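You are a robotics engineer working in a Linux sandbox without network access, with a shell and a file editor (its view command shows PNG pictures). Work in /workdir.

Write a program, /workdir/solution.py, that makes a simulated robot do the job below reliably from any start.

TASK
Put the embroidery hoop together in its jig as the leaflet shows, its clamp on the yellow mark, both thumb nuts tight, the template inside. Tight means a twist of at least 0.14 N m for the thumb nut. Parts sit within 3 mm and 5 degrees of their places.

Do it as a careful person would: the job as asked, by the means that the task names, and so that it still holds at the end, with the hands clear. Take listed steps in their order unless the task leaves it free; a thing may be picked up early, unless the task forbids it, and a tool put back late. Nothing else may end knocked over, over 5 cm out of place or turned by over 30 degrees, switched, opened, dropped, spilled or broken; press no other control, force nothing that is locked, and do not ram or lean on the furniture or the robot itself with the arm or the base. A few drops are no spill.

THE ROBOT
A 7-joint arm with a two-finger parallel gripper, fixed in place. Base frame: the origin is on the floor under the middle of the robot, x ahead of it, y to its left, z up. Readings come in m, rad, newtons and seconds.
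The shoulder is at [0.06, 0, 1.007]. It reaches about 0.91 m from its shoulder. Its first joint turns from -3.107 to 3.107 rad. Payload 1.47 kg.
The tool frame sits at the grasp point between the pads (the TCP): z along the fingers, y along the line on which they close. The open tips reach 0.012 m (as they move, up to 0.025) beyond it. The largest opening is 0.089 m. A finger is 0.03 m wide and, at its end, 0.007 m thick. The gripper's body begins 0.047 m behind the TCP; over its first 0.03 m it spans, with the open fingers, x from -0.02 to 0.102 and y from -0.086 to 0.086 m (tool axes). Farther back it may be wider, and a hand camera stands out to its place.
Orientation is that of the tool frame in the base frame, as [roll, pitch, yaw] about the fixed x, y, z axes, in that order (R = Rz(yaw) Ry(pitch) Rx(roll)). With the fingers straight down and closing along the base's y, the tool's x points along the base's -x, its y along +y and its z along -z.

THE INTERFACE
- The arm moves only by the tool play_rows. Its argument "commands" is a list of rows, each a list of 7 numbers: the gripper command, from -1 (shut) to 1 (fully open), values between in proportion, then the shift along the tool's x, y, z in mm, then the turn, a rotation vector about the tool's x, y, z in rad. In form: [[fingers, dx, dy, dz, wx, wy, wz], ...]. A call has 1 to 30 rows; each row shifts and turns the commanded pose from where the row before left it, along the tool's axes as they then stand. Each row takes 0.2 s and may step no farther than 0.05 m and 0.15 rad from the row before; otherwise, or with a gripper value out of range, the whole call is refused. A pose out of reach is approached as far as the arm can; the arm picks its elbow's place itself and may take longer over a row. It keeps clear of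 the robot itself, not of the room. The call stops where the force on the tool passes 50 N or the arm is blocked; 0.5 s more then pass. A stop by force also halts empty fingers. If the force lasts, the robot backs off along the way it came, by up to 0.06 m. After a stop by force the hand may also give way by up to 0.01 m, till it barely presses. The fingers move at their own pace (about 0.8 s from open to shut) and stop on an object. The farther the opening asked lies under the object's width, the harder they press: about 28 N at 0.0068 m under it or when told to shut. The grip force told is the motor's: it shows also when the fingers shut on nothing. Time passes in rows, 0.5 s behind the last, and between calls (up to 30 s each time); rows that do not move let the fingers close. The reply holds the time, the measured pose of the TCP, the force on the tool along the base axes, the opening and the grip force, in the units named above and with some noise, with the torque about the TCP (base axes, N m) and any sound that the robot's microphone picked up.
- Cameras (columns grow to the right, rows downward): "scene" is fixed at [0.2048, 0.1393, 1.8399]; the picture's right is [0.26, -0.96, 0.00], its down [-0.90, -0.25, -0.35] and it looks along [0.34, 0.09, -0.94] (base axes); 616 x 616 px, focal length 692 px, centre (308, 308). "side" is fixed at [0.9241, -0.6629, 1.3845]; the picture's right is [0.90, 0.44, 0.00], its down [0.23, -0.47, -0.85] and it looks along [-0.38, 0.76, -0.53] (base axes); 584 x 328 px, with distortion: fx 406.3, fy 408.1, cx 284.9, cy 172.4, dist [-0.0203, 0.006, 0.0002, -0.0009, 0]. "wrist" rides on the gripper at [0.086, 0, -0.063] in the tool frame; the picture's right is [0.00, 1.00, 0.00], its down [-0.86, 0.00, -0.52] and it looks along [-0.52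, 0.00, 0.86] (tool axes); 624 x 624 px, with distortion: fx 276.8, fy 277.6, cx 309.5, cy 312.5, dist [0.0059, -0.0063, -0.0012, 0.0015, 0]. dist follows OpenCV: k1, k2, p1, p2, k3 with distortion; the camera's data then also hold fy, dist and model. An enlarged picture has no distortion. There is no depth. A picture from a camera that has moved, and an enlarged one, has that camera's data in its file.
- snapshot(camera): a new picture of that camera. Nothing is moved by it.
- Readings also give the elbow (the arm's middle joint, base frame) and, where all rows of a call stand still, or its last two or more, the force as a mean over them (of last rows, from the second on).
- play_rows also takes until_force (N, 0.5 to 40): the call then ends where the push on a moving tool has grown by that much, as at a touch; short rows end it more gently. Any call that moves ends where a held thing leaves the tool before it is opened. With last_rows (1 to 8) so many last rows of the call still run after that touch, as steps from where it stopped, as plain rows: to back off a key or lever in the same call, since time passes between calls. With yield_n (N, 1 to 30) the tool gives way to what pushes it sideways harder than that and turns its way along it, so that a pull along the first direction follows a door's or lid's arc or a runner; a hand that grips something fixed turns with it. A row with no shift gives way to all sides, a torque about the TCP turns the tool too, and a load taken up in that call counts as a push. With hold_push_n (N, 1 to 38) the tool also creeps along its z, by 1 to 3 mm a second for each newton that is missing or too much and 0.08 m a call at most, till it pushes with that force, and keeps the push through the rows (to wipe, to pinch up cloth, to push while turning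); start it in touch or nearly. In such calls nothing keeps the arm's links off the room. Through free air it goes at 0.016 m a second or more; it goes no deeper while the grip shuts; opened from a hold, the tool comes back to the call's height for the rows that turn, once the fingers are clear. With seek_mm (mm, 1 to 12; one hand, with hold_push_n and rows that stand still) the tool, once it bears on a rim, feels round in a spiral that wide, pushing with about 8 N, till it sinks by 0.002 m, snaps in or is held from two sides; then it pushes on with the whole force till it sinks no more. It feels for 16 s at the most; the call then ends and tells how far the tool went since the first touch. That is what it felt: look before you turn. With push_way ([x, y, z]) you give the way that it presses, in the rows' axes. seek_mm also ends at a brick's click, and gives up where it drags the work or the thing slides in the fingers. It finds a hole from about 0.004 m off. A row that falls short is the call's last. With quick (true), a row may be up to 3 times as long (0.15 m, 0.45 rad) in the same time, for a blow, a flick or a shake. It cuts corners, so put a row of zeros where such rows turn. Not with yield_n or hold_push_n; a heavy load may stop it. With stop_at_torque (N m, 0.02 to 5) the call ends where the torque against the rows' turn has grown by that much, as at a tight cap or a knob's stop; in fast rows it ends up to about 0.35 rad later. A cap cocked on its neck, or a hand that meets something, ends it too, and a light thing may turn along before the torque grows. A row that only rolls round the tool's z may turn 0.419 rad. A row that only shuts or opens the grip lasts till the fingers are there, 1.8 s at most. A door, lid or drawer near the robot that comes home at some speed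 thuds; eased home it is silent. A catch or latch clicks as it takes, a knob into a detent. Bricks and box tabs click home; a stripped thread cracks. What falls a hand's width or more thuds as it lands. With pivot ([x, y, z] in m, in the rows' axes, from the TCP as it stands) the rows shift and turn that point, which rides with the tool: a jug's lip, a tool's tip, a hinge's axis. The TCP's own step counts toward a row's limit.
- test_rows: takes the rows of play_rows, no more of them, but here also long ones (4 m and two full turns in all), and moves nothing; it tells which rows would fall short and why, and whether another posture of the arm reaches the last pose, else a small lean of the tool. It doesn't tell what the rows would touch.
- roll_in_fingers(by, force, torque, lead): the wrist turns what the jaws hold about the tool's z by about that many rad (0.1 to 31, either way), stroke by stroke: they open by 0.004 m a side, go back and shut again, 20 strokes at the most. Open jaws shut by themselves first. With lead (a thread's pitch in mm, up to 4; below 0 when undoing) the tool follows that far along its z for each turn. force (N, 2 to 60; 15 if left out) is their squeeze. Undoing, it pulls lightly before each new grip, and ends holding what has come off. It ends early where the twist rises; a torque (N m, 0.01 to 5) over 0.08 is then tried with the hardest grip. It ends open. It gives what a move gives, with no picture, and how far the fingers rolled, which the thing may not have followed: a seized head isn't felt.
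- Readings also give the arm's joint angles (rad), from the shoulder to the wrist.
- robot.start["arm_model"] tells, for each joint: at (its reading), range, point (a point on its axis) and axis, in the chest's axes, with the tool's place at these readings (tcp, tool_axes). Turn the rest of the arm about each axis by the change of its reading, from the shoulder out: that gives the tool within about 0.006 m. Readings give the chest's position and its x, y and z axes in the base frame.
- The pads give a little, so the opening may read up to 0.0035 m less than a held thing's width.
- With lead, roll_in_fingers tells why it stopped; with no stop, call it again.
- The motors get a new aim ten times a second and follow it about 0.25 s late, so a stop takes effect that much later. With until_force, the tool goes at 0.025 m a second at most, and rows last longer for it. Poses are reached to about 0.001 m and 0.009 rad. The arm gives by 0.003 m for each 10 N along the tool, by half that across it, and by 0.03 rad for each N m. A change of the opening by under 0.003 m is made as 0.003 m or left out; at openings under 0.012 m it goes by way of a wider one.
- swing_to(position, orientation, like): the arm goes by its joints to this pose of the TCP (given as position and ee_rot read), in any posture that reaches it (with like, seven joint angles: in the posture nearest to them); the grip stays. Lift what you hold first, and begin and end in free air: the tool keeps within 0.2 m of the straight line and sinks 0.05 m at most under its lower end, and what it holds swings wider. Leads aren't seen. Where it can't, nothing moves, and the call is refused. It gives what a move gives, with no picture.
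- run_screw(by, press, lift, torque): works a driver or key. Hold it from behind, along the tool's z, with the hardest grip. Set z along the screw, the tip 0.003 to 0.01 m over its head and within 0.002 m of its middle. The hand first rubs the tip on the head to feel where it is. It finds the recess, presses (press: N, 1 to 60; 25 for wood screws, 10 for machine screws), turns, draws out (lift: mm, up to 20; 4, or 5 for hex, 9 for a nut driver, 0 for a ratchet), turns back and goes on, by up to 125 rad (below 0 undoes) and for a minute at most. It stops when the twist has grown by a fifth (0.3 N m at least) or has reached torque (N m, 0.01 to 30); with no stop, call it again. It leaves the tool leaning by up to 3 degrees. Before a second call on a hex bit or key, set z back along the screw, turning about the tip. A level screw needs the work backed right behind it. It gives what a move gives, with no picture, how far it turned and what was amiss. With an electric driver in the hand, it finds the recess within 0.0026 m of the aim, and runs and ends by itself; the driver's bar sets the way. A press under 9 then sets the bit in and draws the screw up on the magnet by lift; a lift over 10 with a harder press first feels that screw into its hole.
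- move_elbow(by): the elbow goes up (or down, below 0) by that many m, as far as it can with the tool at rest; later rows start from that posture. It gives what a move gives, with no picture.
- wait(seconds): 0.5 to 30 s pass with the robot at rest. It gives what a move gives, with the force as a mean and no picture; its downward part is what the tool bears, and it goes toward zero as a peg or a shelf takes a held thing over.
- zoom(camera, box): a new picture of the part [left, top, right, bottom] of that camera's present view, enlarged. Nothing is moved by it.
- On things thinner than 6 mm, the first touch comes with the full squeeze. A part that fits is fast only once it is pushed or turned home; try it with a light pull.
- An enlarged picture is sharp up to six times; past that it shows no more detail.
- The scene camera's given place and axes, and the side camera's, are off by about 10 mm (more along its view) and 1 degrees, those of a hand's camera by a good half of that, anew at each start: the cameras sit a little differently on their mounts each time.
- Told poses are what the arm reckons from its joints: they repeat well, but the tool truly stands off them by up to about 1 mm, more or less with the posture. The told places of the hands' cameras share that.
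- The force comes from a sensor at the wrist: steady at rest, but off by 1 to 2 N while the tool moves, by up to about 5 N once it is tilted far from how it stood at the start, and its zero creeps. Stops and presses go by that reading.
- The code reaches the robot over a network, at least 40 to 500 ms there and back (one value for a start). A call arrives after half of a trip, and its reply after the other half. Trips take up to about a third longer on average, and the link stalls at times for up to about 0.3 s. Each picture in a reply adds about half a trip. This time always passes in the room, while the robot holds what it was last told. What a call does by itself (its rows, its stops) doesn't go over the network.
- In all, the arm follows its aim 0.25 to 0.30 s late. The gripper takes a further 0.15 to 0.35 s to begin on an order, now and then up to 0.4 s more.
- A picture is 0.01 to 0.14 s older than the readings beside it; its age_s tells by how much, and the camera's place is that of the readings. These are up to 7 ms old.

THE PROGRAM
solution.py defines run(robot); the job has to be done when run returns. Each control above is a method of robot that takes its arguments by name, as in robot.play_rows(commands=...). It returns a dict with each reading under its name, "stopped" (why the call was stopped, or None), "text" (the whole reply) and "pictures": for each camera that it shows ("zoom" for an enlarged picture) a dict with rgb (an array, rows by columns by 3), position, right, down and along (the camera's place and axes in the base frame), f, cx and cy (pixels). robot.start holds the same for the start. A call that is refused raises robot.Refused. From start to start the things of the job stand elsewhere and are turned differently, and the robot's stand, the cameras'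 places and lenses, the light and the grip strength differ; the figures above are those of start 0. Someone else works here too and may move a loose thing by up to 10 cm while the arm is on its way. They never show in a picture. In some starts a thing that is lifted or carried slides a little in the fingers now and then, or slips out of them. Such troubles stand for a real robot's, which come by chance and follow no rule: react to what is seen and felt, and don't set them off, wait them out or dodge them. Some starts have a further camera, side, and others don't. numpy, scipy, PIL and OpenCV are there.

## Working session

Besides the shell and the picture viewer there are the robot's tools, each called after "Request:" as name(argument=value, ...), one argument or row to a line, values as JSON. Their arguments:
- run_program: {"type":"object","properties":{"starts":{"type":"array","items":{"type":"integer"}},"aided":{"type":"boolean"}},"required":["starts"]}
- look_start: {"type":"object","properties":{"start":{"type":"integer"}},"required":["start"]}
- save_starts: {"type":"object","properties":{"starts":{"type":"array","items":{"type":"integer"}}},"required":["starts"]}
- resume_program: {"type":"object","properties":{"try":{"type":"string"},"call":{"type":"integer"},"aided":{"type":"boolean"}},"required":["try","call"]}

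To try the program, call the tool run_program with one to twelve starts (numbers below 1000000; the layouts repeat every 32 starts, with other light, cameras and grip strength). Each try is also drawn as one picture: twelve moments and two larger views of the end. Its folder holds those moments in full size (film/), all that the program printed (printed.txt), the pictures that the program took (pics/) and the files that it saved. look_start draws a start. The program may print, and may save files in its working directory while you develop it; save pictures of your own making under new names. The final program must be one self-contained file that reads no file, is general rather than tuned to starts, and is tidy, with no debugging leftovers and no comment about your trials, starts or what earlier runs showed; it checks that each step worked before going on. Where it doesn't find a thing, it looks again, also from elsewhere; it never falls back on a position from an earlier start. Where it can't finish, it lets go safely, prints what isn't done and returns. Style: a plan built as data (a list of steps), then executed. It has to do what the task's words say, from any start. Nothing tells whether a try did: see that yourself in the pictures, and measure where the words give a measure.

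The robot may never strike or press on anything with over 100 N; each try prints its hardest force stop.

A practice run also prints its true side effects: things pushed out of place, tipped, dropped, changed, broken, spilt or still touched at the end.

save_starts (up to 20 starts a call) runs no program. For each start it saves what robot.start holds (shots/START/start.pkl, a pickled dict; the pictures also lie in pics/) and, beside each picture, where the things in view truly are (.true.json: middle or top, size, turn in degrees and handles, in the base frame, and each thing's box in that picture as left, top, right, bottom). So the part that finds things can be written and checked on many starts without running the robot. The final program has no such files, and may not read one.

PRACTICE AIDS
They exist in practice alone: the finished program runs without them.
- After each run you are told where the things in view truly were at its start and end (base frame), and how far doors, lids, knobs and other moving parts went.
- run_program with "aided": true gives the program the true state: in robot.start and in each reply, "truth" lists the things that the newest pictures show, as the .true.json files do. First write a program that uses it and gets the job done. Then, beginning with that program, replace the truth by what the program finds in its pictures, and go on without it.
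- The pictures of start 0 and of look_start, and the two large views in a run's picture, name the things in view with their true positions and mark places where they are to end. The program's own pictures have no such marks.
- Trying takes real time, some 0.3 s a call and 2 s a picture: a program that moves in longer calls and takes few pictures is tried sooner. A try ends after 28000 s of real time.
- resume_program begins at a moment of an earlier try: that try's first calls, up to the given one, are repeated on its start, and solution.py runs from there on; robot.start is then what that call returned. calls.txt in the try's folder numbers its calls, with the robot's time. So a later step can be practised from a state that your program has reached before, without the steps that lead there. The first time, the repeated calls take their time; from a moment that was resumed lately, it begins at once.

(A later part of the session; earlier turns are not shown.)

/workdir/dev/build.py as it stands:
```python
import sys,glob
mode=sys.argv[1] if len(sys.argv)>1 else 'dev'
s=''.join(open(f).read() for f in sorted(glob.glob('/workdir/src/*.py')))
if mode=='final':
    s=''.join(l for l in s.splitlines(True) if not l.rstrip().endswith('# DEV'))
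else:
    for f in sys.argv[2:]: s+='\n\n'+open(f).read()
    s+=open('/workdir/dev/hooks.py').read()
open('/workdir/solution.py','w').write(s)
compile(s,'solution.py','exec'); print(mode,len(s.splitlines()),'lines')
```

```bash
cd /workdir && cat src/e_arm.py && cat dev/hooks.py
```

```text
# ---------------------------------------------------------------- moving

PITCH = 0.8 * MM


class Trouble(Exception):
    """A step didn't go as it should."""


class Blocked(Trouble):
    """The arm didn't get where it was sent."""


def reading_pose(reply):
    return pose(reply["position"], Rotation.from_euler("xyz", reply["ee_rot"]).as_matrix())


def between(A, B, share, turn=0.0):
    """A pose on the way from A to B that makes the given turn about the vertical."""
    rest = rotvec(inv(A) @ spin(-turn) @ B)
    axes = spin(turn * share) @ A @ pose(turn=rest * share)
    return pose(A[:3, 3] + share * (B[:3, 3] - A[:3, 3]), axes[:3, :3])


def downward(position, direction, lean=0.0):
    """The tool pointing down with its x (the camera's side) along a heading; a positive lean tips it toward its x."""
    return shift(*position) @ spin(direction) @ pose(turn=(np.pi, 0, 0)) @ pose(turn=(0, lean, 0))


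class Kinematics:
    """Tells whether, and with which joint angles, the arm reaches a pose with its elbow up."""

    def __init__(self, start):
        model = start["arm_model"]
        chest = pose(start["chest position"], np.array(start["chest axes"], float).T)
        self.at, self.range = np.array(model["at"]), np.array(model["range"])
        self.points = apply(chest, model["point"])
        self.axes = unit(np.array(model["axis"]) @ chest[:3, :3].T)
        self.tool = chest @ pose(model["tcp"], Rotation.from_matrix(np.array(model["tool_axes"]).T).as_matrix())
        self.shoulder = self.points[1]

    def forward(self, q):
        T, axes, points = np.eye(4), np.empty((7, 3)), np.empty((7, 3))
        for k, turn in enumerate(Rotation.from_rotvec(self.axes * (q - self.at)[:, None]).as_matrix()):
            axes[k], points[k] = T[:3, :3] @ self.axes[k], apply(T, self.points[k])
            T = T @ pose(self.points[k] - turn @ self.points[k], turn)
        T = T @ self.tool
        return T, np.r_[np.cross(axes, T[:3, 3] - points).T, axes.T]

    def bearing(self, T):
        return float(np.arctan2(*(T[:3, 3] - self.shoulder)[1::-1]))

    def roll(self, T):
        """About the last joint's angle: zero with the camera on the far side."""
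        return wrap(self.bearing(T) - heading(T))

    def turn(self, A, B):
        """The turn about the vertical from A to B that keeps the last joint off its limit."""
        return wrap(self.bearing(B) - self.bearing(A)) - (self.roll(B) - self.roll(A))

    def solve(self, goal, spare=0.6):
        """Joint angles for a pose, or None; spare is the least angle of the elbow joint."""
        q = np.array([self.bearing(goal), 0.5, 0.0, 1.6, 0.0, 1.0, self.roll(goal)])
        free = [0, 1, 3, 4, 5, 6]
        for _ in range(25):
            T, J = self.forward(q)
            error = np.r_[goal[:3, 3] - T[:3, 3], rotvec(goal @ inv(T))]
            if np.abs(error).max() < 2e-4:
                q[6] = wrap(q[6])
                return q if (np.abs(q - self.range.mean(1)) < np.ptp(self.range) / 2).all() and q[3] >= spare else None
            J = J[:, free]
            step = np.linalg.solve(J.T @ J + 1e-5 * np.eye(6), J.T @ error)
            q[free] += step * min(1.0, 0.5 / np.abs(step).max())
            q[3] = max(q[3], spare - 0.05)
        return None

    def within_reach(self, T):
        """The pose, drawn toward the shoulder as far as needed."""
        inward = unit((self.shoulder - T[:3, 3]) * [1, 1, 0])
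        short = 0.0
        for enough in (0.0, 0.016, 0.064, 0.128, 0.256):
            if self.solve(shift(*inward * enough) @ T) is not None:
                while enough - short > 2 * MM:
                    middle = (short + enough) / 2
                    reached = self.solve(shift(*inward * middle) @ T) is not None
                    short, enough = (short, middle) if reached else (middle, enough)
                return shift(*inward * enough) @ T
            short = enough
        return T


class Arm:
    """The robot's controls, with the commanded pose kept track of."""

    def __init__(self, robot):
        self.robot, self.reply = robot, robot.start
        self.kinematics = Kinematics(robot.start)
        self.aim = self.pose
        self.fingers = 1.0
        self.held_width = None
        self.told_mount = inv(self.pose) @ camera_pose(robot.start["pictures"]["wrist"])
        self.mount = self.told_mount
        self.lens = robot.start["pictures"]["wrist"]
        self.gains = np.ones(3, np.float32)

    @property
    def pose(self):
        return reading_pose(self.reply)

    @property
    def opening(self):
        return self.reply["width"]

    def call(self, control, **arguments):
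        try:
            self.reply = getattr(self.robot, control)(**arguments)
        except self.robot.Refused as refusal:
            raise Blocked(f"{control} was refused: {refusal}") from refusal
        stopped = self.reply["stopped"]
        if self.held_width and (not self.grips(self.held_width) or "left the tool" in (stopped or "")):
            self.aim, self.held_width = self.pose, None
            raise Trouble("the part slipped in the fingers")
        if "out of reach" in self.reply["text"]:
            self.aim = self.pose
            raise Blocked("a pose is out of reach")
        return stopped

    def grips(self, width):
        """Whether the fingers stand on something of about that width."""
        return max(width - 0.005, 0.3 * width) < self.opening < width + 0.003

    def play(self, poses, **options):
        """Goes through the poses, a row each. Returns why it stopped early, or None."""
        for first in range(0, len(poses), 30):
            batch = poses[first:first + 30]
            steps = [inv(a) @ b for a, b in zip([self.aim] + batch, batch)]
            rows = [[self.fingers, *(s[:3, 3] / MM).tolist(), *rotvec(s).tolist()] for s in steps]
            stopped = self.call("play_rows", commands=rows, **options)
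            start, self.aim = self.aim, batch[-1]
            if stopped:
                way = unit(self.aim[:3, 3] - start[:3, 3])
                straight = apart(start, self.aim)[1] < 0.005
                on_line = pose(start[:3, 3] + way * (way @ (self.pose[:3, 3] - start[:3, 3])), start[:3, :3])
                self.aim = on_line if straight and apart(on_line, self.pose)[0] < 2 * MM else self.pose
                return stopped
        return None

    def line(self, goal, turn=0.0, step=0.03, swivel=0.14):
        """Poses within reach that lead to the goal, starting and ending gently."""
        distance = norm(goal[:3, 3] - self.aim[:3, 3])
        angle = abs(turn) + apart(spin(turn) @ self.aim, goal)[1]
        n = max(1, int(np.ceil(max(distance / step, angle / swivel))))
        speeds = np.r_[0.4, np.ones(n), 0.4] if n > 1 else np.ones(1)
        poses = [between(self.aim, goal, share, turn) for share in np.cumsum(speeds) / speeds.sum()]
        if angle > 0.2 or distance > 0.08:
            poses = [self.kinematics.within_reach(T) for T in poses[:-1]] + poses[-1:]
        cuts = [1 + int(apart(A, B)[0] / 0.048) for A, B in zip([self.aim] + poses, poses)]
        return [between(A, B, (k + 1) / n) for A, B, n in zip([self.aim] + poses, poses, cuts) for k in range(n)]

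    def move(self, goal, turn=0.0, step=0.03):
        stopped = self.play(self.line(goal, turn, step))
        if stopped:
            raise Blocked(stopped)

    def feel(self, goal, force, step=0.004):
        """Moves toward the goal until it meets something. Tells whether it did."""
        return self.play(self.line(goal, step=step), until_force=force) is not None

    def settle(self, goal, point=(0, 0, 0), tolerance=0.4 * MM):
        """Moves to the goal and corrects until a point of the tool is there by the readings."""
        self.move(goal, step=0.012)
        for _ in range(5):
            error = apply(goal, point) - apply(self.pose, point)
            turn = rotvec(goal @ inv(self.pose))
            if norm(error) > 5 * MM:
                raise Trouble("something hinders the hand")
            if norm(error[:2]) < tolerance and abs(error[2]) < 2 * tolerance and norm(turn) < 0.008:
                break
            self.move(nudged(self.aim, 0.7 * np.r_[error, turn * (norm(turn) > 0.004)], apply(self.aim, point)))
            self.aim = goal

    def swing(self, goal):
        """Goes by the joints to a pose, with the elbow up."""
        q = self.kinematics.solve(goal)
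        stopped = self.call("swing_to", position=goal[:3, 3].tolist(), like=q.tolist(),
                            orientation=Rotation.from_matrix(goal[:3, :3]).as_euler("xyz").tolist())
        self.aim = self.pose if stopped else goal
        if stopped:
            raise Blocked(stopped)

    def set_fingers(self, opening):
        self.held_width = None
        self.fingers = float(np.clip((opening - 0.0447) / 0.0441, -1, 1))

    def open_to(self, opening):
        self.set_fingers(opening)
        self.play([self.aim])
        if abs(self.opening - min(opening, FULL_OPENING)) > 0.003:
            self.play([self.aim] * 3)

    def shut(self):
        self.fingers = -1.0
        self.play([self.aim])
        self.play([self.aim] * 2)

    def screw(self, angle, twist):
        """Rolls a nut between the fingers. Returns how far, and whether the twist was met."""
        self.held_width = None
        stopped = self.call("roll_in_fingers", by=angle, force=15, torque=twist, lead=PITCH / MM)
        self.aim = self.pose
        self.set_fingers(self.opening)
        return abs(self.reply["fingers rolled"]), "torque asked" in (stopped or "")

    def wrist_view(self, picture):
        tool = pose(self.pose[:3, 3], (camera_pose(picture) @ inv(self.told_mount))[:3, :3])
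        return View(picture, tool @ self.mount, tool, self.opening, self.gains)

    def rest(self):
        self.call("wait", seconds=0.5)

    def snapshot(self):
        return self.wrist_view(self.robot.snapshot(camera="wrist")["pictures"]["wrist"])

    def zoom(self, points, margin=0.006):
        """An enlarged wrist picture of the points."""
        local = apply(inv(self.pose @ self.mount), points)
        depth = np.maximum(local[:, 2:], 0.02)
        size = self.lens["rgb"].shape[0]
        pixels = np.clip(local[:, :2] / depth * self.lens["f"] + [self.lens["cx"], self.lens["cy"]], 0, [size, 0.85 * size])
        half = np.clip(np.ptp(pixels, axis=0).max() / 2 + margin * self.lens["f"] / np.median(depth), size / 12, size / 2 - 1)
        middle = np.clip((pixels.min(0) + pixels.max(0)) / 2, half, size - half)
        box = [int(v) for v in (*(middle - half), *(middle + half))]
        return self.wrist_view(self.robot.zoom(camera="wrist", box=box)["pictures"]["zoom"])


# ================= development hooks =================
import pickle, traceback, time, os, builtins
np.set_printoptions(suppress=True, linewidth=200, precision=4)
_N = [0]
DRAW = True
_LOG = [None]
def note(*a):
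    if _LOG[0] is None: builtins.print(*a)
    else: builtins.print(*a, file=_LOG[0], flush=True)
def print(*a, **k):
    if "Trouble" not in str(a[0]): builtins.print(*a, **k)
    if _LOG[0] is not None: note("!!", *a)
def show(T):
    return "[%.1f %.1f %.1f | %.1f %.1f %.1f]" % (*(T[:3, 3] / MM), *np.degrees(rotvec(T)))
def draw(tag, views, bodies, others=()):
    if not DRAW: return ""
    ims = []
    for v in views:
        im = np.ascontiguousarray(v.rgb[..., ::-1])
        for sol, T in bodies:
            e = Edges(v, sol, T, [b for b in list(bodies) + list(others) if b[0] is not sol or b[1] is not T])
            for p, s in zip(e.pixels, e.outline):
                cv2.circle(im, tuple((p * 16).astype(int).tolist()), 14, (0, 0, 255) if s else (255, 255, 0), -1, cv2.LINE_AA, 4)
        ims.append(cv2.resize(im, (624, 624)))
    _N[0] += 1
    cv2.imwrite("ov_%03d.jpg" % _N[0], np.hstack(ims), [cv2.IMWRITE_JPEG_QUALITY, 85])
    return "ov%d" % _N[0]
def versus(job, part, T):
    """the nearest true thing of that kind, and the call's number"""
    log = getattr(job.arm.robot, "log", None)
    if not log or _LOG[0] is None: return ""
    true = [x for x in log[-1][2].get("truth", []) if part.name in x["name"] and "centre" in x]
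    if not true: return "#%d" % (len(log) - 1)
    m = apply(T, part.middle)
    x = min(true, key=lambda x: norm(m - x["centre"]))
    return "#%d err %.0f tilt %.0f/%s" % (len(log) - 1, norm(m - x["centre"]) / MM, np.degrees(tilt(T)), x.get("tilt"))
class _Logged:
    def __init__(self, robot):
        self._r, self.start, self.Refused, self.log = robot, robot.start, robot.Refused, []
        self.log.append(("start", {}, self._pack(robot.start)))
    def _pack(self, r):
        r = dict(r)
        r["pictures"] = {k: dict(p, rgb=cv2.imencode(".jpg", np.ascontiguousarray(p["rgb"]), [cv2.IMWRITE_JPEG_QUALITY, 97, cv2.IMWRITE_JPEG_SAMPLING_FACTOR, cv2.IMWRITE_JPEG_SAMPLING_FACTOR_444])[1]) for k, p in r.get("pictures", {}).items()}
        return r
    def __getattr__(self, name):
        def call(**k):
            r = getattr(self._r, name)(**k)
            self.log.append((name, k, self._pack(r)))
            t = r.get("text", "")
            if (r.get("stopped") and "force on the tool changed" not in r["stopped"]) or name == "roll_in_fingers" or "sound" in t or "heard" in t:
                note("   <%d %s> %s" % (len(self.log) - 1, name, " / ".join(l for l in t.split("\n") if not l.startswith(("position", "ee_rot", "joint", "elbow", "chest", "mean", "grasp")))[:400]))
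            return r
        return call
_run = run
def run(robot):
    robot = _Logged(robot)
    _LOG[0] = open("log.txt", "w")
    t = time.process_time()
    try:
        _run(robot)
    except Exception:
        print(traceback.format_exc())
    finally:
        print("calls", len(robot.log), "cpu %.0f" % (time.process_time() - t))
        pickle.dump(robot.log, open("log.pkl", "wb"))
_carry = Assembly.carry_out
def _carry_out(self, steps):
    try:
        _carry(self, steps)
    finally:
        if self.jig is not None: pickle.dump((self.jig, self.arm.mount, self.arm.gains), open("cal2.pkl", "wb"))
Assembly.carry_out = _carry_out
```

```bash
cd /workdir && cat src/f_job.py
```

```text
# ---------------------------------------------------------------- the workplace

JIG_HEIGHT = 0.762
CARRY_HEIGHT = 0.05
LOOK_BACK = 0.06
MOST_ROLL = 2.6
SURE_MATCH = 0.8
FAIR_MATCH = 0.55
FLAT = (0.01, 0.1 * MM, 0.001, 0.2)
LEANING = (0.01, 0.005, 0.2, 0.2)


class Thing:
    def __init__(self, part, T):
        self.part, self.pose = part, T
        self.home, self.failed, self.looks = None, [], 0

    @property
    def body(self):
        return self.part.solids, self.pose

    @property
    def middle(self):
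        return apply(self.pose, self.part.middle)

    @property
    def corners(self):
        return apply(self.pose, self.part.corners)

    def misgiving(self, T):
        """A cost for a pose of the hand like one that has failed."""
        return 4 * sum(distance < 0.012 and angle < 0.4 for distance, angle in (apart(F, T) for F in self.failed))

    def coincides(self, other):
        return (norm(self.middle - other.middle) < 0.015 and self.part is other.part
                or np.median(gaps(apply(self.pose, self.part.points), [other.body])) < 0.001)


class Workplace:
    """What is known of the jig and the parts, and the ways to look at them and to move among them.
    A part is loose, held, placed, or astray while it is unsure where it lies."""

    def __init__(self, robot):
        self.arm = Arm(robot)
        self.kinematics = self.arm.kinematics
        self.jig = None
        self.loose, self.placed, self.mistaken = [], {}, []
        self.held = self.grip = self.astray = None

    def things(self, without=None):
        return [t for t in self.loose + list(self.placed.values()) if t is not without]

    def bodies(self, without=None):
        return [(JIG.solids, self.jig)] + [t.body for t in self.things(without)]

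    def obstacles(self, without=None):
        return self.bodies(without) + [(BOARD + ARM_REST, self.jig)]

    def lose_track(self, thing):
        self.loose = [t for t in self.loose if t is not thing]
        self.astray = thing

    # ------------------------------------------------------------ getting about

    def moving_points(self):
        points = hand_points(self.arm.opening)
        return points if self.held is None else np.r_[points, apply(self.grip, self.held.part.corners)]

    def room(self, poses, points):
        """The least distance from the tall things round the board."""
        swept = np.concatenate([apply(T, points) for T in poses])
        return gaps(swept, [(LEAFLET + BESIDE_BOARD, self.jig)]).min()

    def lack_of_height(self, T):
        return max(0.0, self.jig[2, 3] + CARRY_HEIGHT - apply(T, self.moving_points())[:, 2].min())

    def raised(self, T):
        return self.kinematics.within_reach(shift(z=self.lack_of_height(T)) @ T)

    def in_front(self, T):
        x, y, z = apply(inv(self.jig), T[:3, 3])
        drawn = apply(self.jig, (np.clip(x, -0.2, 0.3), min(y, -0.05), z))
        return self.kinematics.within_reach(pose(drawn, T[:3, :3]))

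    def rise(self, way):
        """Comes up to the height for carrying, at first slowly along the given way."""
        arm = self.arm
        if self.lack_of_height(arm.aim) > 3 * MM:
            arm.move(self.kinematics.within_reach(shift(*way) @ arm.aim), step=0.007)
            arm.move(self.raised(arm.aim), step=0.018)

    def travel(self, goal):
        """Goes up, across and down to the goal, by way of the board's front where the straight way is narrow."""
        start, end = self.raised(self.arm.aim), self.raised(goal)
        ways = [[start, *first, *second, end]
                for first in ([], [self.in_front(start)]) for second in ([], [self.in_front(end)])]
        points = self.moving_points()

        def clearance(way):
            poses = [between(A, B, share, self.kinematics.turn(A, B))
                     for A, B in zip(way, way[1:]) for share in np.linspace(0, 1, 12)]
            return min(self.room(poses, points), 0.03)

        for T in max(ways, key=clearance) + [goal]:
            if max(apart(self.arm.aim, T)) > 1e-4:
                self.arm.move(T, self.kinematics.turn(self.arm.aim, T), 0.045 if self.held is None else 0.03)

    def outward(self, point):
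        """The heading, in the jig's frame, from the shoulder to a point of that frame."""
        return self.kinematics.bearing(self.jig @ shift(*point)) - heading(self.jig)

    def stand_over(self, point, direction, distance, lean=0.0):
        """Points the hand at a place of the jig's frame, from so far along the tool."""
        self.travel(self.kinematics.within_reach(self.jig @ downward(point, direction, lean) @ shift(z=-distance)))

    def look_at(self, point, direction, distance, lean=0.0):
        self.stand_over(point, direction, distance, lean)
        self.arm.rest()
        return self.arm.snapshot()

    def pictures_of(self, points):
        self.arm.rest()
        return [self.arm.snapshot(), self.arm.zoom(points)]

    def lookout(self, bearing):
        x, y, _ = self.kinematics.shoulder + apply(spin(bearing), (0.42, 0, 0))
        return downward((x, y, JIG_HEIGHT + 0.33), bearing)

    # ------------------------------------------------------------ finding the jig

    def find_jig(self):
        """Brings the hand high over the jig. Returns the jig's rough pose."""
        arm, start = self.arm, self.arm.robot.start["pictures"]
        views = [View(p, camera_pose(p)) for name, p in start.items() if name != "wrist"]
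        views.append(arm.wrist_view(start["wrist"]))
        for bearing in (0.0, 0.7, -0.7, None):
            jig, quality = likeliest([spot_jig(view, JIG_HEIGHT) for view in views], 0)
            if quality > 0.5:
                arm.swing(self.lookout(self.kinematics.bearing(jig)))
                return level(jig)
            if bearing is not None:
                arm.swing(self.lookout(bearing))
                scene = arm.robot.snapshot(camera="scene")["pictures"]["scene"]
                views = [View(scene, camera_pose(scene)), arm.snapshot()]
        raise Trouble("the jig isn't in sight")

    def calibrate(self):
        """Measures the jig's pose and the wrist camera's true mount from views all round the jig."""
        views, sightings = [], []
        for direction, distance, lean in ((0, 0.17, 0), (0.3, 0.11, 0.35), (1.57, 0.12, 0), (1.57, 0.15, 0.3),
                                          (2.85, 0.11, 0.35), (3.14, 0.17, 0)):
            view = self.look_at((0, -0.02, 0), direction, distance, lean)
            jig, quality = spot_jig(view, self.jig[2, 3])
            if quality > 0.45:
                views.append(view)
                sightings.append(jig)
        if len(views) < 4:
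            raise Trouble("the jig doesn't show clearly")
        jig, mount = first_mount(views, sightings, self.arm.mount)
        for view in views:
            view.camera = view.tool @ mount
        jig, mount = refine_mount(views, jig, mount)
        note("jig", jig[:3, 3].round(4), np.degrees(heading(jig)).round(2), "mount", (mount[:3, 3] / MM).round(1), [round(match([v], JIG, level(jig)), 2) for v in views])  # DEV
        if match(views, JIG, level(jig)) < FAIR_MATCH:
            raise Trouble("the views of the jig don't agree")
        self.jig, self.arm.mount = level(jig), mount
        self.arm.gains = white_balance(views, self.jig)

    # ------------------------------------------------------------ finding the parts

    def sightings(self, view, part, floor):
        """Where a view shows something like the part on a level, apart from known things of its colour."""
        fixed = {"pale": JIG_PINS + LEAFLET, "brass": MARK, "green": []}[part.colour]
        known = [t.body for t in self.things() if t.part.colour == part.colour or t.part is OUTER and part is NUT]
        return [(score, Thing(part, T)) for score, T in spot(view, part, self.jig, floor, [(fixed, self.jig)] + known)]

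    def survey(self, wanted, turn, lift):
        """Finds the loose parts from above the middle and both ends of the board."""
        self.arm.open_to(FULL_OPENING)
        self.loose, missing, found = [], list(wanted), []
        for point, lean in (((0.27, -0.05, 0), 0.3), ((0, -0.15, 0), 0.1), ((-0.25, -0.06, 0), 0.2)):
            view = self.look_at(point, self.outward(point) + turn, 0.27, lean)
            for part in dict.fromkeys(wanted):
                found += self.sightings(view, part, lift + (REST_Z if part is ARM else BOARD_Z))
        found = [(score - 0.25 * sum(map(thing.coincides, self.mistaken)), thing) for score, thing in found]
        for score, thing in sorted(found, key=lambda f: -f[0]):
            points = apply(thing.pose, thing.part.points)
            taken = any(norm(t.middle - thing.middle) < 0.02 or np.median(gaps(points, [t.body])) < 0.006
                        for t in self.loose)
            if thing.part in missing and score > 0.3 and not taken:
                missing.remove(thing.part)
                self.loose.append(thing)
                note("survey", thing.part.name, round(score, 2), show(inv(self.jig) @ thing.pose))  # DEV

    def credited(self, thing, T, quality):
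        """A fit, with a lower match if the part would float, sink into something, or be another known one."""
        gap = gaps(apply(T, thing.part.points), self.obstacles(thing)).min()
        if any(map(Thing(thing.part, T).coincides, self.things(thing))):
            quality = 0.0
        return T, quality * np.interp(gap / MM, (-5, -2, 4, 10), (0.75, 1, 1, 0.8))

    def measure(self, thing, views, span=0.012):
        """Measures a lying part: as it lay, flat in one of its postures, or leaning. Returns the match."""
        part, others = thing.part, self.bodies(thing)

        def found(starts, turn, slope=0.0, keep=1):
            spans = region((span, span, 0.05 * slope), (slope, slope, turn))
            return self.credited(thing, *locate(views, part, starts, spans, LEANING if slope else FLAT, others, keep=keep))

        def laid(T, floor, turn=0.0, tip=0.0):
            height = self.jig[2, 3] + floor
            middle = views[0].meets(apply(T, part.middle), height + part.middle[2])
            return part.resting(spin(heading(T) + turn) @ pose(turn=(tip, 0, 0)), middle, height)

        turn = 0.15 if part.period or abs(thing.pose[2, 2]) < 0.6 else 0.0
        fits = [found([thing.pose], turn)]
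        if fits[0][1] < SURE_MATCH or part is NUT:
            floors = (BOARD_Z, REST_Z if part is ARM else 0.0, TABLE_Z)
            for floor in floors[:1 + 2 * (fits[0][1] < SURE_MATCH)]:
                fits.append(found([laid(thing.pose, floor, *posture) for posture in part.postures], 0.2,
                                  keep=min(3, len(part.postures))))
        best = likeliest(fits, 0.02)
        fits = [best, self.credited(thing, *fit(views, part, best[0], LEANING, 2 * MM, others))]
        if likeliest(fits)[1] < SURE_MATCH:
            starts = [best[0], thing.pose] + [laid(thing.pose, 0.005, *posture) for posture in part.postures]
            fits.append(found(starts, 0.2, min(0.4, 0.02 / part.radius), keep=3))
        T, quality = likeliest(fits, 0.06)
        note("measure", part.name, round(quality, 2), show(inv(self.jig) @ part.unspun(T, thing.pose)), [round(float(f[1]), 2) for f in fits], versus(self, part, T), draw("measure", views, [(part.solids, T)], others))  # DEV
        if quality > FAIR_MATCH:
            thing.pose = part.unspun(T, thing.pose)
        return quality

    def inspect(self, thing):
        """Measures a loose part from where the hand is."""
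        if self.measure(thing, self.pictures_of(thing.corners)) <= FAIR_MATCH:
            self.lose_track(thing)
            raise Trouble(f"the {thing.part.name} isn't where it was seen")

    def views_round(self, point, turns):
        x, y, _ = apply(inv(self.jig), point)
        middle = np.array([x, min(y, 0.04), 0.0])
        directions = self.outward(middle) + np.array(turns) * np.copysign(1, -self.kinematics.roll(self.arm.aim))
        return [self.look_at(middle + apply(spin(a), (0.03, 0, 0)), a, 0.13, -0.1) for a in directions]

    def recognise(self, thing, views):
        """Seeks a part, however it lies, under its last pose and wherever the views show its colour.
        Returns the best find and its match."""
        part, guesses = thing.part, []
        seen = [f for view in views for floor in (BOARD_Z, 0.0, EAR_TOP * MM) for f in self.sightings(view, part, floor)]
        for _, guess in sorted(seen, key=lambda f: 1.5 * norm(f[1].middle - thing.middle) - f[0]):
            if len(guesses) < 7 and all(norm(guess.middle - other.middle) > 0.012 for other in guesses):
                guesses.append(guess)
        turns = (0, np.pi) if part is ARM else (0,)
        starts = [g.part.resting(g.pose @ spin(a), g.middle, g.pose[2, 3]) for g in guesses for a in turns]
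        starts += [part.resting(level(thing.pose), thing.middle, self.jig[2, 3] + floor) for floor in (-0.008, 0.015)]
        reach, slope = min(0.025, 0.006 + part.radius / 2), min(0.35, 0.018 / part.radius)
        spans = region((reach, reach, 0.015), (slope, slope, 0.3 * bool(part.period and part is not OUTER)))
        finds = sorted((search(views, part, T, spans, self.bodies(), tries=2500) for T in starts), key=lambda f: -f[1])
        tried = []
        for T, _ in finds:
            guess = Thing(part, part.unspun(T, thing.pose))
            if len(tried) < 4 and all(max(apart(T, t.pose)) > 0.1 or apart(T, t.pose)[0] > 0.005 for t, _ in tried):
                tried.append((guess, self.measure(guess, [self.arm.zoom(guess.corners, 0.012)] + views, 0.005)))
                if tried[-1][1] > SURE_MATCH - 0.05:
                    break
        return likeliest(tried, 0)

    def look_for(self, thing):
        """Finds a part again that fell, was moved or was left askew. Tells whether it did."""
        self.arm.open_to(FULL_OPENING)
        for _ in range(2):
            thing.looks += 1
            turns = ((1.3, -1.3), (0.3, -1.9), (1.9, -0.5))[(thing.looks - 1) % 3]
            guess, quality = self.recognise(thing, self.views_round(thing.middle, turns))
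            if quality > FAIR_MATCH:
                thing.pose = guess.pose
                return True
        return False

    # ------------------------------------------------------------ taking and leaving

    def strain(self, T, opening, near):
        """How awkward a pose of the hand is: by its roll and by how near it comes to other things."""
        roll = abs(self.kinematics.roll(T))
        if roll > MOST_ROLL or tilt(T) < 1.9:
            return np.inf
        points = hand_points(opening)
        gap = gaps(apply(T, points), near).min()
        if gap < 0.3 * MM:
            return np.inf
        fingers = finger_points(opening)
        above = gaps(apply(T, np.concatenate([fingers - back * UP for back in (0.005, 0.013, 0.026)])), near).min()
        room = self.room([T, T @ shift(z=-LOOK_BACK)], points)
        if above < 0.3 * MM or room < 3 * MM or self.kinematics.solve(T) is None:
            return np.inf
        return (0.1 * roll ** 2 + 3 * max(0.0, roll - 2.2)
                + 0.6 * max(0.0, 3 - min(gap, above) / MM) + 0.1 * max(0.0, 25 - room / MM))

    def choose(self, thing, seats):
        """The best grasp of a part, with the part's pose (of those that look alike) and the seat that go with it.
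        The seat is None if the part has to be laid down elsewhere first, the grasp if there is no room for any."""
        part, near = thing.part, self.obstacles(thing)
        alike = [thing.pose @ spin(a) for a in np.arange(0, 6.2, part.period or 7)]
        best = (np.inf, (None, thing.pose, None))
        for grasp in sorted(part.grasps, key=lambda g: g.cost):
            if grasp.cost > best[0]:
                break
            taking, T = min(((self.strain(T @ grasp.pose, grasp.opening, near), T) for T in alike), key=lambda f: f[0])
            taking += grasp.cost + thing.misgiving(T @ grasp.pose)
            if taking < best[0]:
                options = [(self.strain(S @ grasp.pose, grasp.width + 0.008, near), S) for S in seats if grasp.direct]
                putting, seat = min(options + [(20, None)], key=lambda f: f[0])
                if taking + putting < best[0]:
                    best = (taking + putting, (grasp, T, seat))
        if best[1][0]: note("choose", part.name, round(best[0], 2), show(best[1][0].pose), "rolls", round(self.kinematics.roll(best[1][1] @ best[1][0].pose), 2), best[1][2] is not None and round(self.kinematics.roll(best[1][2] @ best[1][0].pose), 2))  # DEV
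        return best[1]

    def drag_clear(self, nut):
        """Draws a nut out of a corner, with the shut fingers pressed on its top."""
        arm, near, heights = self.arm, self.obstacles(), apply(nut.pose, NUT.points)[:, 2]
        angles = np.arange(24) * np.pi / 12
        ways = np.c_[np.cos(angles), np.sin(angles), np.zeros(24)]
        foot, top = np.r_[nut.middle[:2], heights.min()], np.r_[nut.middle[:2], heights.max()]

        def crowding(middle, radius):
            return np.mean(gaps(np.concatenate([middle + radius * ways + z * UP for z in (0.005, 0.013)]), near) < MM)

        def hindrance(way):
            return (sum(12 * crowding(foot + share * way, 0.008) for share in (0.2, 0.4, 0.6, 0.8, 1.0))
                    + sum(6 * crowding(foot + way, radius) for radius in (0.017, 0.025)))

        def cost(option):
            way, T = option
            strain = max(self.strain(shift(*share * way - MM * UP) @ T, 0.0, near) for share in (0, 0.3, 1))
            return hindrance(way) + strain + nut.misgiving(T) + 300 * norm(apply(T, (0, 0, tip_reach(0))) - top)

        options = [(way, downward(top, a) @ shift(x, y, -tip_reach(0))) for way in sorted(0.028 * ways, key=hindrance)[:4]
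                   for a in angles[::2] for x, y in ((0, 0), (0.012, 0), (-0.012, 0), (0, 0.006), (0, -0.006))]
        way, T = min(options, key=cost)
        note("drag", cost((way, T)), (way @ self.jig[:3, :3] / MM).round(0), show(inv(self.jig) @ T))  # DEV
        if cost((way, T)) < np.inf:
            nut.failed.append(T)
            self.travel(self.raised(T))
            arm.shut()
            if not arm.feel(shift(z=0.007) @ T, 5) and arm.feel(shift(z=-0.004) @ T, 4, step=1.2 * MM):
                note("drag from", show(inv(T) @ arm.pose), arm.reply["contact_force"])  # DEV
                arm.feel(shift(*way) @ arm.aim, 12, step=0.003)
                note("drag to", show(inv(T) @ arm.pose), arm.reply["contact_force"])  # DEV
            self.rise(0.012 * UP)

    def reach_for(self, thing, seats):
        """Brings the open fingers round a loose part. Returns the grasp and the seat that suits it."""
        arm = self.arm

        def still_there(tolerance):
            expected = thing.pose @ grasp.pose
            self.inspect(thing)
            tips = [apply(T, finger_points(grasp.width)) for T in (expected, thing.pose @ grasp.pose)]
            return np.linalg.norm(tips[0] - tips[1], axis=1).max() < tolerance

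        for _ in range(4):
            grasp, thing.pose, seat = self.choose(thing, seats)
            if grasp is None:
                break
            self.travel(self.kinematics.within_reach(thing.pose @ grasp.pose @ shift(z=-LOOK_BACK)))
            arm.open_to(grasp.opening)
            if not still_there(0.01) or self.strain(thing.pose @ grasp.pose, grasp.opening, self.obstacles(thing)) > 99:
                continue
            goal = thing.pose @ grasp.pose
            arm.move(self.kinematics.within_reach(goal @ shift(z=-0.035)), step=0.015)
            met = arm.feel(goal, 5, step=0.003)
            if not met and still_there(3.5 * MM):
                arm.settle(thing.pose @ grasp.pose, (0, 0, tip_reach(grasp.width)), 0.6 * MM)
                return grasp, seat
            note("reach failed", met, show(inv(goal) @ arm.pose))  # DEV
            thing.failed += [goal] * met
            self.rise(-0.025 * arm.aim[:3, 2])
        self.lose_track(thing)
        if thing.part is NUT:
            self.drag_clear(thing)
        raise Trouble(f"the fingers don't get round the {thing.part.name}")

    def pick(self, thing, seats):
        """Takes a loose part and lifts it. Returns the seat that suits the grasp."""
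        arm, part = self.arm, thing.part
        grasp, seat = self.reach_for(thing, seats)
        thing.home = thing.pose if thing.home is None else thing.home
        self.grip = inv(arm.pose) @ thing.pose
        self.lose_track(thing)
        arm.shut()
        note("shut", part.name, arm.opening, arm.reply["grasp_force"], arm.reply["contact_force"], show(inv(grasp.pose) @ inv(self.grip)))  # DEV
        if not arm.grips(grasp.width):
            thing.failed.append(arm.pose)
            raise Trouble(f"the fingers missed the {part.name}")
        self.held, arm.held_width = thing, arm.opening
        self.rise(0.012 * UP)
        self.measure_grip(self.pictures_of(apply(arm.pose @ self.grip, part.corners)))
        return seat

    def measure_grip(self, views):
        """Measures how the held part sits in the fingers; it may have slid or turned."""
        part, tool = self.held.part, views[0].tool
        before = tool @ self.grip
        pivot = apply(inv(self.grip), (0, 0, tip_reach(self.arm.opening) - 0.005))
        sigma = (1 * MM, 2 * MM, 0.03, 0.03)
        fits = [fit(views, part, before, sigma, 1.5 * MM, pivot=pivot)]
        for shifts, turns in (((0.005, 0.001, 0.008), (0.03, 0.08, 0.03)), ((0.008, 0.002, 0.012), (0.2, 0.35, 0.15))):
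            if likeliest(fits)[1] < 0.9:
                fits.append(locate(views, part, [before], region(shifts, turns, tool), sigma, pivot=pivot, tries=2500))
        T, quality = likeliest(fits)
        note("grip", part.name, [round(float(f[1]), 2) for f in fits], "change", show(inv(before) @ part.unspun(T, before)), "w", self.arm.opening, draw("grip", views, [(part.solids, T)]))  # DEV
        if quality < 0.4:
            raise Trouble(f"the {part.name} doesn't show as it should in the fingers")
        self.grip = inv(tool) @ T

    def let_go(self):
        """Opens the fingers a little and draws them out of the way."""
        arm = self.arm
        if self.held is not None:
            self.held.pose, self.held = arm.pose @ self.grip, None
        arm.open_to(arm.opening + 0.009)
        self.rise(-0.02 * arm.aim[:3, 2])

    def free_place(self, thing):
        """The hand's pose that lays the held part on its rest, or on a free patch of the board,
        as nearly upright as the hand can lean."""
        part, near = thing.part, self.obstacles()
        lean, limit = np.arctan2(self.grip[0, 2], -self.grip[2, 2]), 1.2 if part is INNER else 0.65
        tipped = inv(self.grip) @ pose(turn=(0, np.clip(lean, -limit, limit) - lean, 0)) @ self.grip
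        places = [self.jig @ part.resting(spin(turn) @ tipped, (x, y), BOARD_Z)
                  for x in np.arange(-0.28, 0.15, 0.04) for y in (-0.15, -0.185, -0.215)
                  for turn in np.arange(0, 6.2, np.pi / 6)]

        def cost(T):
            points = apply(T @ shift(z=3 * MM), part.points)
            free = gaps(points, self.bodies() + [(ARM_REST, self.jig)]).min()
            if free < 0.01 or apply(inv(self.jig), points)[:, 1].min() < -0.265:
                return np.inf
            above = shift(z=0.01) @ T @ inv(self.grip)
            return (self.strain(above, self.arm.opening + 0.008, near) + 100 * max(0.0, 0.035 - free)
                    + 2 * norm(above[:3, 3] - self.arm.aim[:3, 3]))

        on_rest = part is ARM and abs((inv(self.jig) @ thing.home)[2, 3] - REST_Z) < 0.6 * MM
        place = thing.home if on_rest and cost(shift(z=0.012) @ thing.home) < np.inf else min(places, key=cost)
        return place @ inv(self.grip)

    def put_aside(self):
        """Lays the held part down so that it can be taken afresh."""
        place = self.free_place(self.held)
        self.travel(self.raised(place))
        if not self.arm.feel(self.kinematics.within_reach(shift(z=0.012) @ place), 4):
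            self.arm.feel(shift(z=-0.005) @ place, 4, step=1.5 * MM)
        self.let_go()
```

```bash
cd /workdir && cat src/g_plan.py
```

```text
# ---------------------------------------------------------------- the job

MOST_TRIES = 36
FIRM_TWIST = 0.19
LEAST_TWIST = 0.16


class Step:
    """One part to put in. seat: its place in the jig's frame; on: the part that it fits into (None: the jig);
    play: how far it can lie aside there. Heights above the seat: where it first meets that (entry), below which
    that guides it (caught) and where it is let go (free). All in mm. screwed: whether it is then turned tight."""

    def __init__(self, words, part, seat, on, play, entry, caught, free=0.0, screwed=False):
        self.words, self.part, self.seat, self.on, self.screwed = words, part, seat, on, screwed
        self.play, self.entry, self.caught, self.free = play * MM, entry * MM, caught * MM, free * MM
        self.turns = [spin(a) for a in np.arange(0, 6.2, part.period or np.pi / 6)]


class Assembly(Workplace):
    """Carries out steps, checks them, and finds a part again that went astray."""

    def __init__(self, robot):
        super().__init__(robot)
        self.surveys = self.blockings = 0

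    def base(self, step):
        return next((t for t in self.placed.values() if t.part is step.on), None)

    def seat(self, step):
        """The step's seat, by where the thing that it fits into was last seen."""
        base = self.base(step)
        if base is None:
            return self.jig @ step.seat
        return (pose(base.pose[:3, 3], self.jig[:3, :3]) if base.part is OUTER else base.pose) @ step.seat

    def is_at_seat(self, step, T, height):
        """Whether a pose is that of the step's seat, or at most so much higher."""
        error = min((inv(self.seat(step) @ turn) @ T for turn in step.turns), key=lambda E: abs(heading(E)))
        x, y, z = error[:3, 3]
        return (np.hypot(x, y) < step.play + 1.2 * MM and -2 * MM < z < height
                and tilt(error) < max(0.02, 1.3 * MM / step.part.radius)
                and (not step.part.period or abs(heading(error)) < (0.05 if step.part is OUTER else 0.08)))

    def track_base(self, step, views, part_body):
        """Measures where the thing lies that the step's part fits into, if it shows; what sits on it moves along."""
        base = self.base(step)
        if base is None:
            return
        T, quality = locate(views, base.part, [base.pose], region((0.004, 0.004, 0), (0, 0, 0.02)),
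                            (2 * MM, 0.05 * MM, 0.0005, 0.01), self.bodies(base) + [part_body])
        note("base", round(quality, 2), show(inv(self.jig) @ T), draw("base", views, [(base.part.solids, T), part_body], self.bodies(base)))  # DEV
        if quality < 0.5:
            return
        moved = shift(*T[:2, 3], base.pose[2, 3]) @ spin(heading(T)) @ inv(base.pose)
        for other, thing in self.placed.items():
            if thing is base or other.on is base.part is INNER:
                thing.pose = moved @ thing.pose

    def put_in(self, step, turn):
        """Carries the held part over its seat and lowers it until it is caught there."""
        arm, part = self.arm, step.part
        for dx, dy in ((0, 0), (0, 0), (0.8, 0), (-0.8, 0), (0, 0.8), (0, -0.8)):
            self.travel(self.raised(self.seat(step) @ turn @ inv(self.grip)))
            views = self.pictures_of(np.r_[apply(arm.pose @ self.grip, part.corners),
                                           apply(self.seat(step), part.corners)])
            self.measure_grip(views)
            self.track_base(step, views, (part.solids, arm.pose @ self.grip))
            seat = self.seat(step) @ turn
            goal = seat @ shift(dx * MM, dy * MM) @ inv(self.grip)
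            if not self.suits(step, goal):
                raise Trouble(f"the {part.name} sits askew in the fingers")
            self.travel(self.raised(goal))
            above = shift(z=step.entry + 0.003) @ goal
            if not arm.feel(above, 6):
                arm.settle(above, self.grip[:3, 3])
                note("above", show(inv(seat) @ arm.pose @ self.grip))  # DEV
                for force in (4, 8):
                    met = arm.feel(shift(z=step.free or -1.5 * MM) @ goal, force, step=1.2 * MM)
                    height = (inv(seat) @ arm.pose @ self.grip)[2, 3]
                    note("lowered", show(inv(seat) @ arm.pose @ self.grip), met, arm.reply["contact_force"], arm.reply["moment"])  # DEV
                    if not met or height < step.free + 1.2 * MM or step.screwed and height < step.caught:
                        break
                if height < step.caught:
                    return
            self.rise(0.012 * UP)
        raise Trouble(f"the {part.name} doesn't go in")

    def suits(self, step, goal):
        """Whether the hand can take that pose at the seat, as the part now sits in the fingers."""
        fingers = apply(shift(z=step.free) @ goal, finger_points(self.arm.opening))
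        return (self.kinematics.solve(goal) is not None and gaps(fingers, self.obstacles()).min() > -1.5 * MM
                and self.room([goal], hand_points(self.arm.opening)) > 3 * MM
                and not (step.screwed and np.pi - tilt(goal) > 0.07))

    def over_stud(self, step):
        """The hand's pose round a nut on its stud, closing along the jig."""
        tips = apply(self.jig @ step.seat, (0, 0, 6.5 * MM))
        return downward(tips, heading(self.jig) + np.pi / 2) @ shift(z=-tip_reach(0.022))

    def screw_down(self, step, nut):
        """Turns a nut down its stud until the twist is met twice. The fingers are centred on the stud's
        proper place before each run and at the end, which also brings the hoop back to the jig's middle."""
        arm, goal = self.arm, self.over_stud(step)
        if self.held is None:
            self.travel(self.raised(goal))
            arm.open_to(0.036)
            if arm.feel(goal, 6):
                raise Trouble("the fingers don't get round the thumb nut")
        else:
            nut.pose, self.held = arm.pose @ self.grip, None
            arm.screw(3.0, FIRM_TWIST)
        turned, stops = 0.0, 0
        for _ in range(12):
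            arm.move(goal, self.kinematics.turn(arm.aim, goal), step=0.006)
            arm.settle(goal, (0, 0, tip_reach(0.022)))
            if stops == 2:
                arm.shut()
                return
            if turned > 70:
                break
            rolled, tight = arm.screw(2.0 if stops else 13.0, FIRM_TWIST if turned < 45 else LEAST_TWIST)
            turned, stops = turned + rolled, stops + 1 if tight else 0
        raise Trouble("the thumb nut doesn't get tight")

    def sits(self, step, thing, directions):
        """Looks whether a part is in its seat, in doubt from further sides (None: from where the hand is)."""
        part = step.part
        for direction in directions:
            if direction is not None:
                self.stand_over(apply(step.seat, part.middle * [1, 1, 0]), direction, 0.07)
            views = self.pictures_of(apply(self.seat(step), part.corners))
            self.track_base(step, views, (part.solids, self.seat(step)))
            seat, others = self.seat(step), self.bodies(thing)
            flat = locate(views, part, [seat], region((0.003, 0.003, 0), (0, 0, 0.1 * bool(part.period))), FLAT, others)
            T, quality = likeliest([flat, fit(views, part, flat[0], LEANING, 2 * MM, others)], 0.08)
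            note("check", part.name, round(quality, 2), show(inv(seat) @ T), "middle off", ((apply(inv(self.jig @ step.seat) @ T, part.middle) - part.middle) / MM)[:2].round(1), draw("check", views, [(part.solids, T)], others))  # DEV
            if quality > FAIR_MATCH and self.is_at_seat(step, T, 1.6 * MM):
                thing.pose = shift(*T[:2, 3], seat[2, 3]) @ spin(heading(T))
                return True
        return False

    def fetch(self, step, wanted):
        """The loose part for a step that lies nearest its seat; the board is surveyed if none is known."""
        if not any(t.part is step.part for t in self.loose):
            self.survey(wanted, (0.0, 0.9, -0.9)[self.surveys % 3], 0.02 * (self.surveys % 2 and self.surveys > 1))
            self.surveys += 1
        things = [t for t in self.loose if t.part is step.part]
        if not things:
            raise Trouble(f"no {step.part.name} is in sight")
        return min(things, key=lambda t: norm(t.middle - apply(self.seat(step), step.part.middle)))

    def do(self, step, wanted):
        """Puts a part in its seat and checks it, or lays it down for a better grasp."""
        thing = self.fetch(step, wanted)
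        if self.is_at_seat(step, thing.pose, step.caught if step.screwed else 1.6 * MM):
            self.lose_track(thing)
        else:
            free = shift(z=step.free) @ self.seat(step)
            seat = self.pick(thing, [free @ turn for turn in step.turns])
            if seat is None:
                self.put_aside()
                return
            self.put_in(step, inv(free) @ seat)
        if step.screwed:
            self.screw_down(step, thing)
        self.let_go()
        if not self.sits(step, thing, (0.4, 2.7) if step.part is OUTER else (None, 0.4, 2.7)):
            raise Trouble(f"the {step.part.name} isn't in its seat")
        self.placed[step], self.astray = thing, None

    def free_hand(self):
        """Rises, and lays down what the hand still holds or notes where a part left it.
        An arm that was blocked takes up its usual posture again."""
        arm = self.arm
        if self.held is not None:
            arm.held_width = None
            arm.shut()
        if self.held is not None and arm.opening > MM:
            arm.held_width = arm.opening
            self.rise(0.012 * UP)
        elif self.held is not None or self.lack_of_height(arm.aim) > 3 * MM:
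            self.let_go()
        if self.blockings > 1:
            self.blockings = 0
            arm.swing(self.lookout(self.kinematics.bearing(self.jig)))
        if self.held is not None:
            self.put_aside()

    def recover(self):
        """Frees the hand, finds a part that is astray and makes sure of those in the jig."""
        self.free_hand()
        thing = self.astray
        if thing is not None:
            found = self.look_for(thing)
            self.astray = None
            if found:
                self.loose.append(thing)
            else:
                self.loose = []
                self.mistaken.append(thing)
            if not found or norm(thing.middle - self.jig[:3, 3]) < 0.15:
                self.audit()

    def audit(self):
        """Checks the parts in the jig; one that is out of its seat counts as not done."""
        for step, thing in reversed(list(self.placed.items())):
            self.arm.open_to(FULL_OPENING)
            self.stand_over((0, 0, 0), np.pi / 2, 0.09)
            if not self.sits(step, thing, (None, 0.4, 2.7)):
                self.astray = self.placed.pop(step)
                raise Trouble(f"the {step.part.name} is out of its seat")

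    def carry_out(self, steps):
        """Finds the jig, does the steps in their order and checks the whole; tries again after a trouble."""
        calibrated = False
        for _ in range(MOST_TRIES):
            try:
                if not calibrated:
                    self.jig = self.find_jig()
                    self.calibrate()
                    calibrated = True
                self.recover()
                waiting = [step for step in steps if step not in self.placed]
                if not waiting:
                    self.audit()
                    return
                note("==", waiting[0].words, self.arm.reply["time"])  # DEV
                self.do(waiting[0], [step.part for step in waiting])
            except Trouble as trouble:
                print(f"Trouble: {trouble}")
                self.blockings += isinstance(trouble, Blocked)

    def withdraw(self):
        """Leaves the hand empty and well above the work."""
        for move in (self.free_hand, lambda: self.travel(self.lookout(self.kinematics.bearing(self.jig)))):
            try:
                move()
            except Trouble as trouble:
                print(f"Trouble: {trouble}")


def plan():
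    """The leaflet's steps."""
    on_ear = [spin(turn) @ shift(STUD_X * MM, 0, EAR_TOP * MM) for turn in (0, np.pi)]
    on_arm = [seat @ shift(z=ARM_THICKNESS * MM) for seat in on_ear]
    return [
        Step("the outer ring in the jig, its clamp on the yellow mark", OUTER, shift(), None, 1.3, entry=10, caught=5),
        Step("the inner ring in the outer ring", INNER, shift(), OUTER, 0.8, entry=11, caught=9, free=6.5),
        Step("the right arm on its ear", ARM, on_ear[0], INNER, 0.7, entry=12, caught=3),
        Step("the left arm on its ear", ARM, on_ear[1], INNER, 0.7, entry=12, caught=3),
        Step("the right thumb nut, tight", NUT, on_arm[0], INNER, 0.3, entry=9.5, caught=7.3, screwed=True),
        Step("the left thumb nut, tight", NUT, on_arm[1], INNER, 0.3, entry=9.5, caught=7.3, screwed=True),
        Step("the template inside the hoop", TEMPLATE, shift(), INNER, 1.0, entry=17.5, caught=4),
    ]


def run(robot):
    job, steps = Assembly(robot), plan()
    job.carry_out(steps)
    if job.jig is not None:
        job.withdraw()
    for step in steps:
        if step not in job.placed:
            print(f"Not done: {step.words}")
```

```bash
cd /workdir && sed -i 's/^BUDGET = .*/BUDGET = {"outer ring": 0, "inner ring": 0, "hoop arm": 1, "thumb nut": 3, "template": 3}/' dev/torture.py && python dev/build.py dev dev/torture.py && cat dev/pr.sh && ls runs
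```

```text
dev 1926 lines
#!/bin/bash
# condensed log of a run: pr.sh 010_start7 [width]; good measurements are left out
cat /workdir/runs/$1/log.txt | grep -v "^survey\|Not done\|^above\|^shut\|^jig\|left the tool\|roll_in\|^-- rel" | sed 's/ \/ contact_force.*width/ w/; s/stopped in row [0-9]*: //; s/outer ring/OUT/; s/inner ring/INN/; s/hoop arm/ARM/; s/thumb nut/NUT/; s/-0\.0 /0 /g; s/ 0\.0 / 0 /g; s/; the commanded.*//; s/the part slipped in the fingers/DROP/; s/!! Trouble:/!!/; s/\] \[[0-9., ]*\] #/] #/' | awk '
/^base/{if($2>0.6)next}
/^check/{if($3>0.7)next}
/^grip/{n=split($0,a,/[][]/); m=0; k=split(a[2],q,", "); for(i=1;i<=k;i++) if(q[i]>m)m=q[i]; if(m>0.72&&m-q[1]<0.1)next}
/^measure/{if($3>0.72&&$(NF-3)<=2){ok++;next}}
/^choose/{printf "choose %s%s; ",$3,($NF=="False"?" restage":""); next}
/^lowered/{printf "low %s; ",$4; next}
/^==/{printf "\n== %s %s %s: ",$3,$4,$NF; next}
{print}' | cut -c1-${2:-150} | awk '{k=$0; gsub(/[0-9.#-]+/,"",k); if(c[k]++<6||$0~/^==/)print}'
001_start0
003_start0
004_start7
005_start7
006_start7
007_start0
008_start0
009_start0
009_start7
010_start0
010_start13
010_start7
010_start9
011_start0
011_start7
012_start10
012_start3
```

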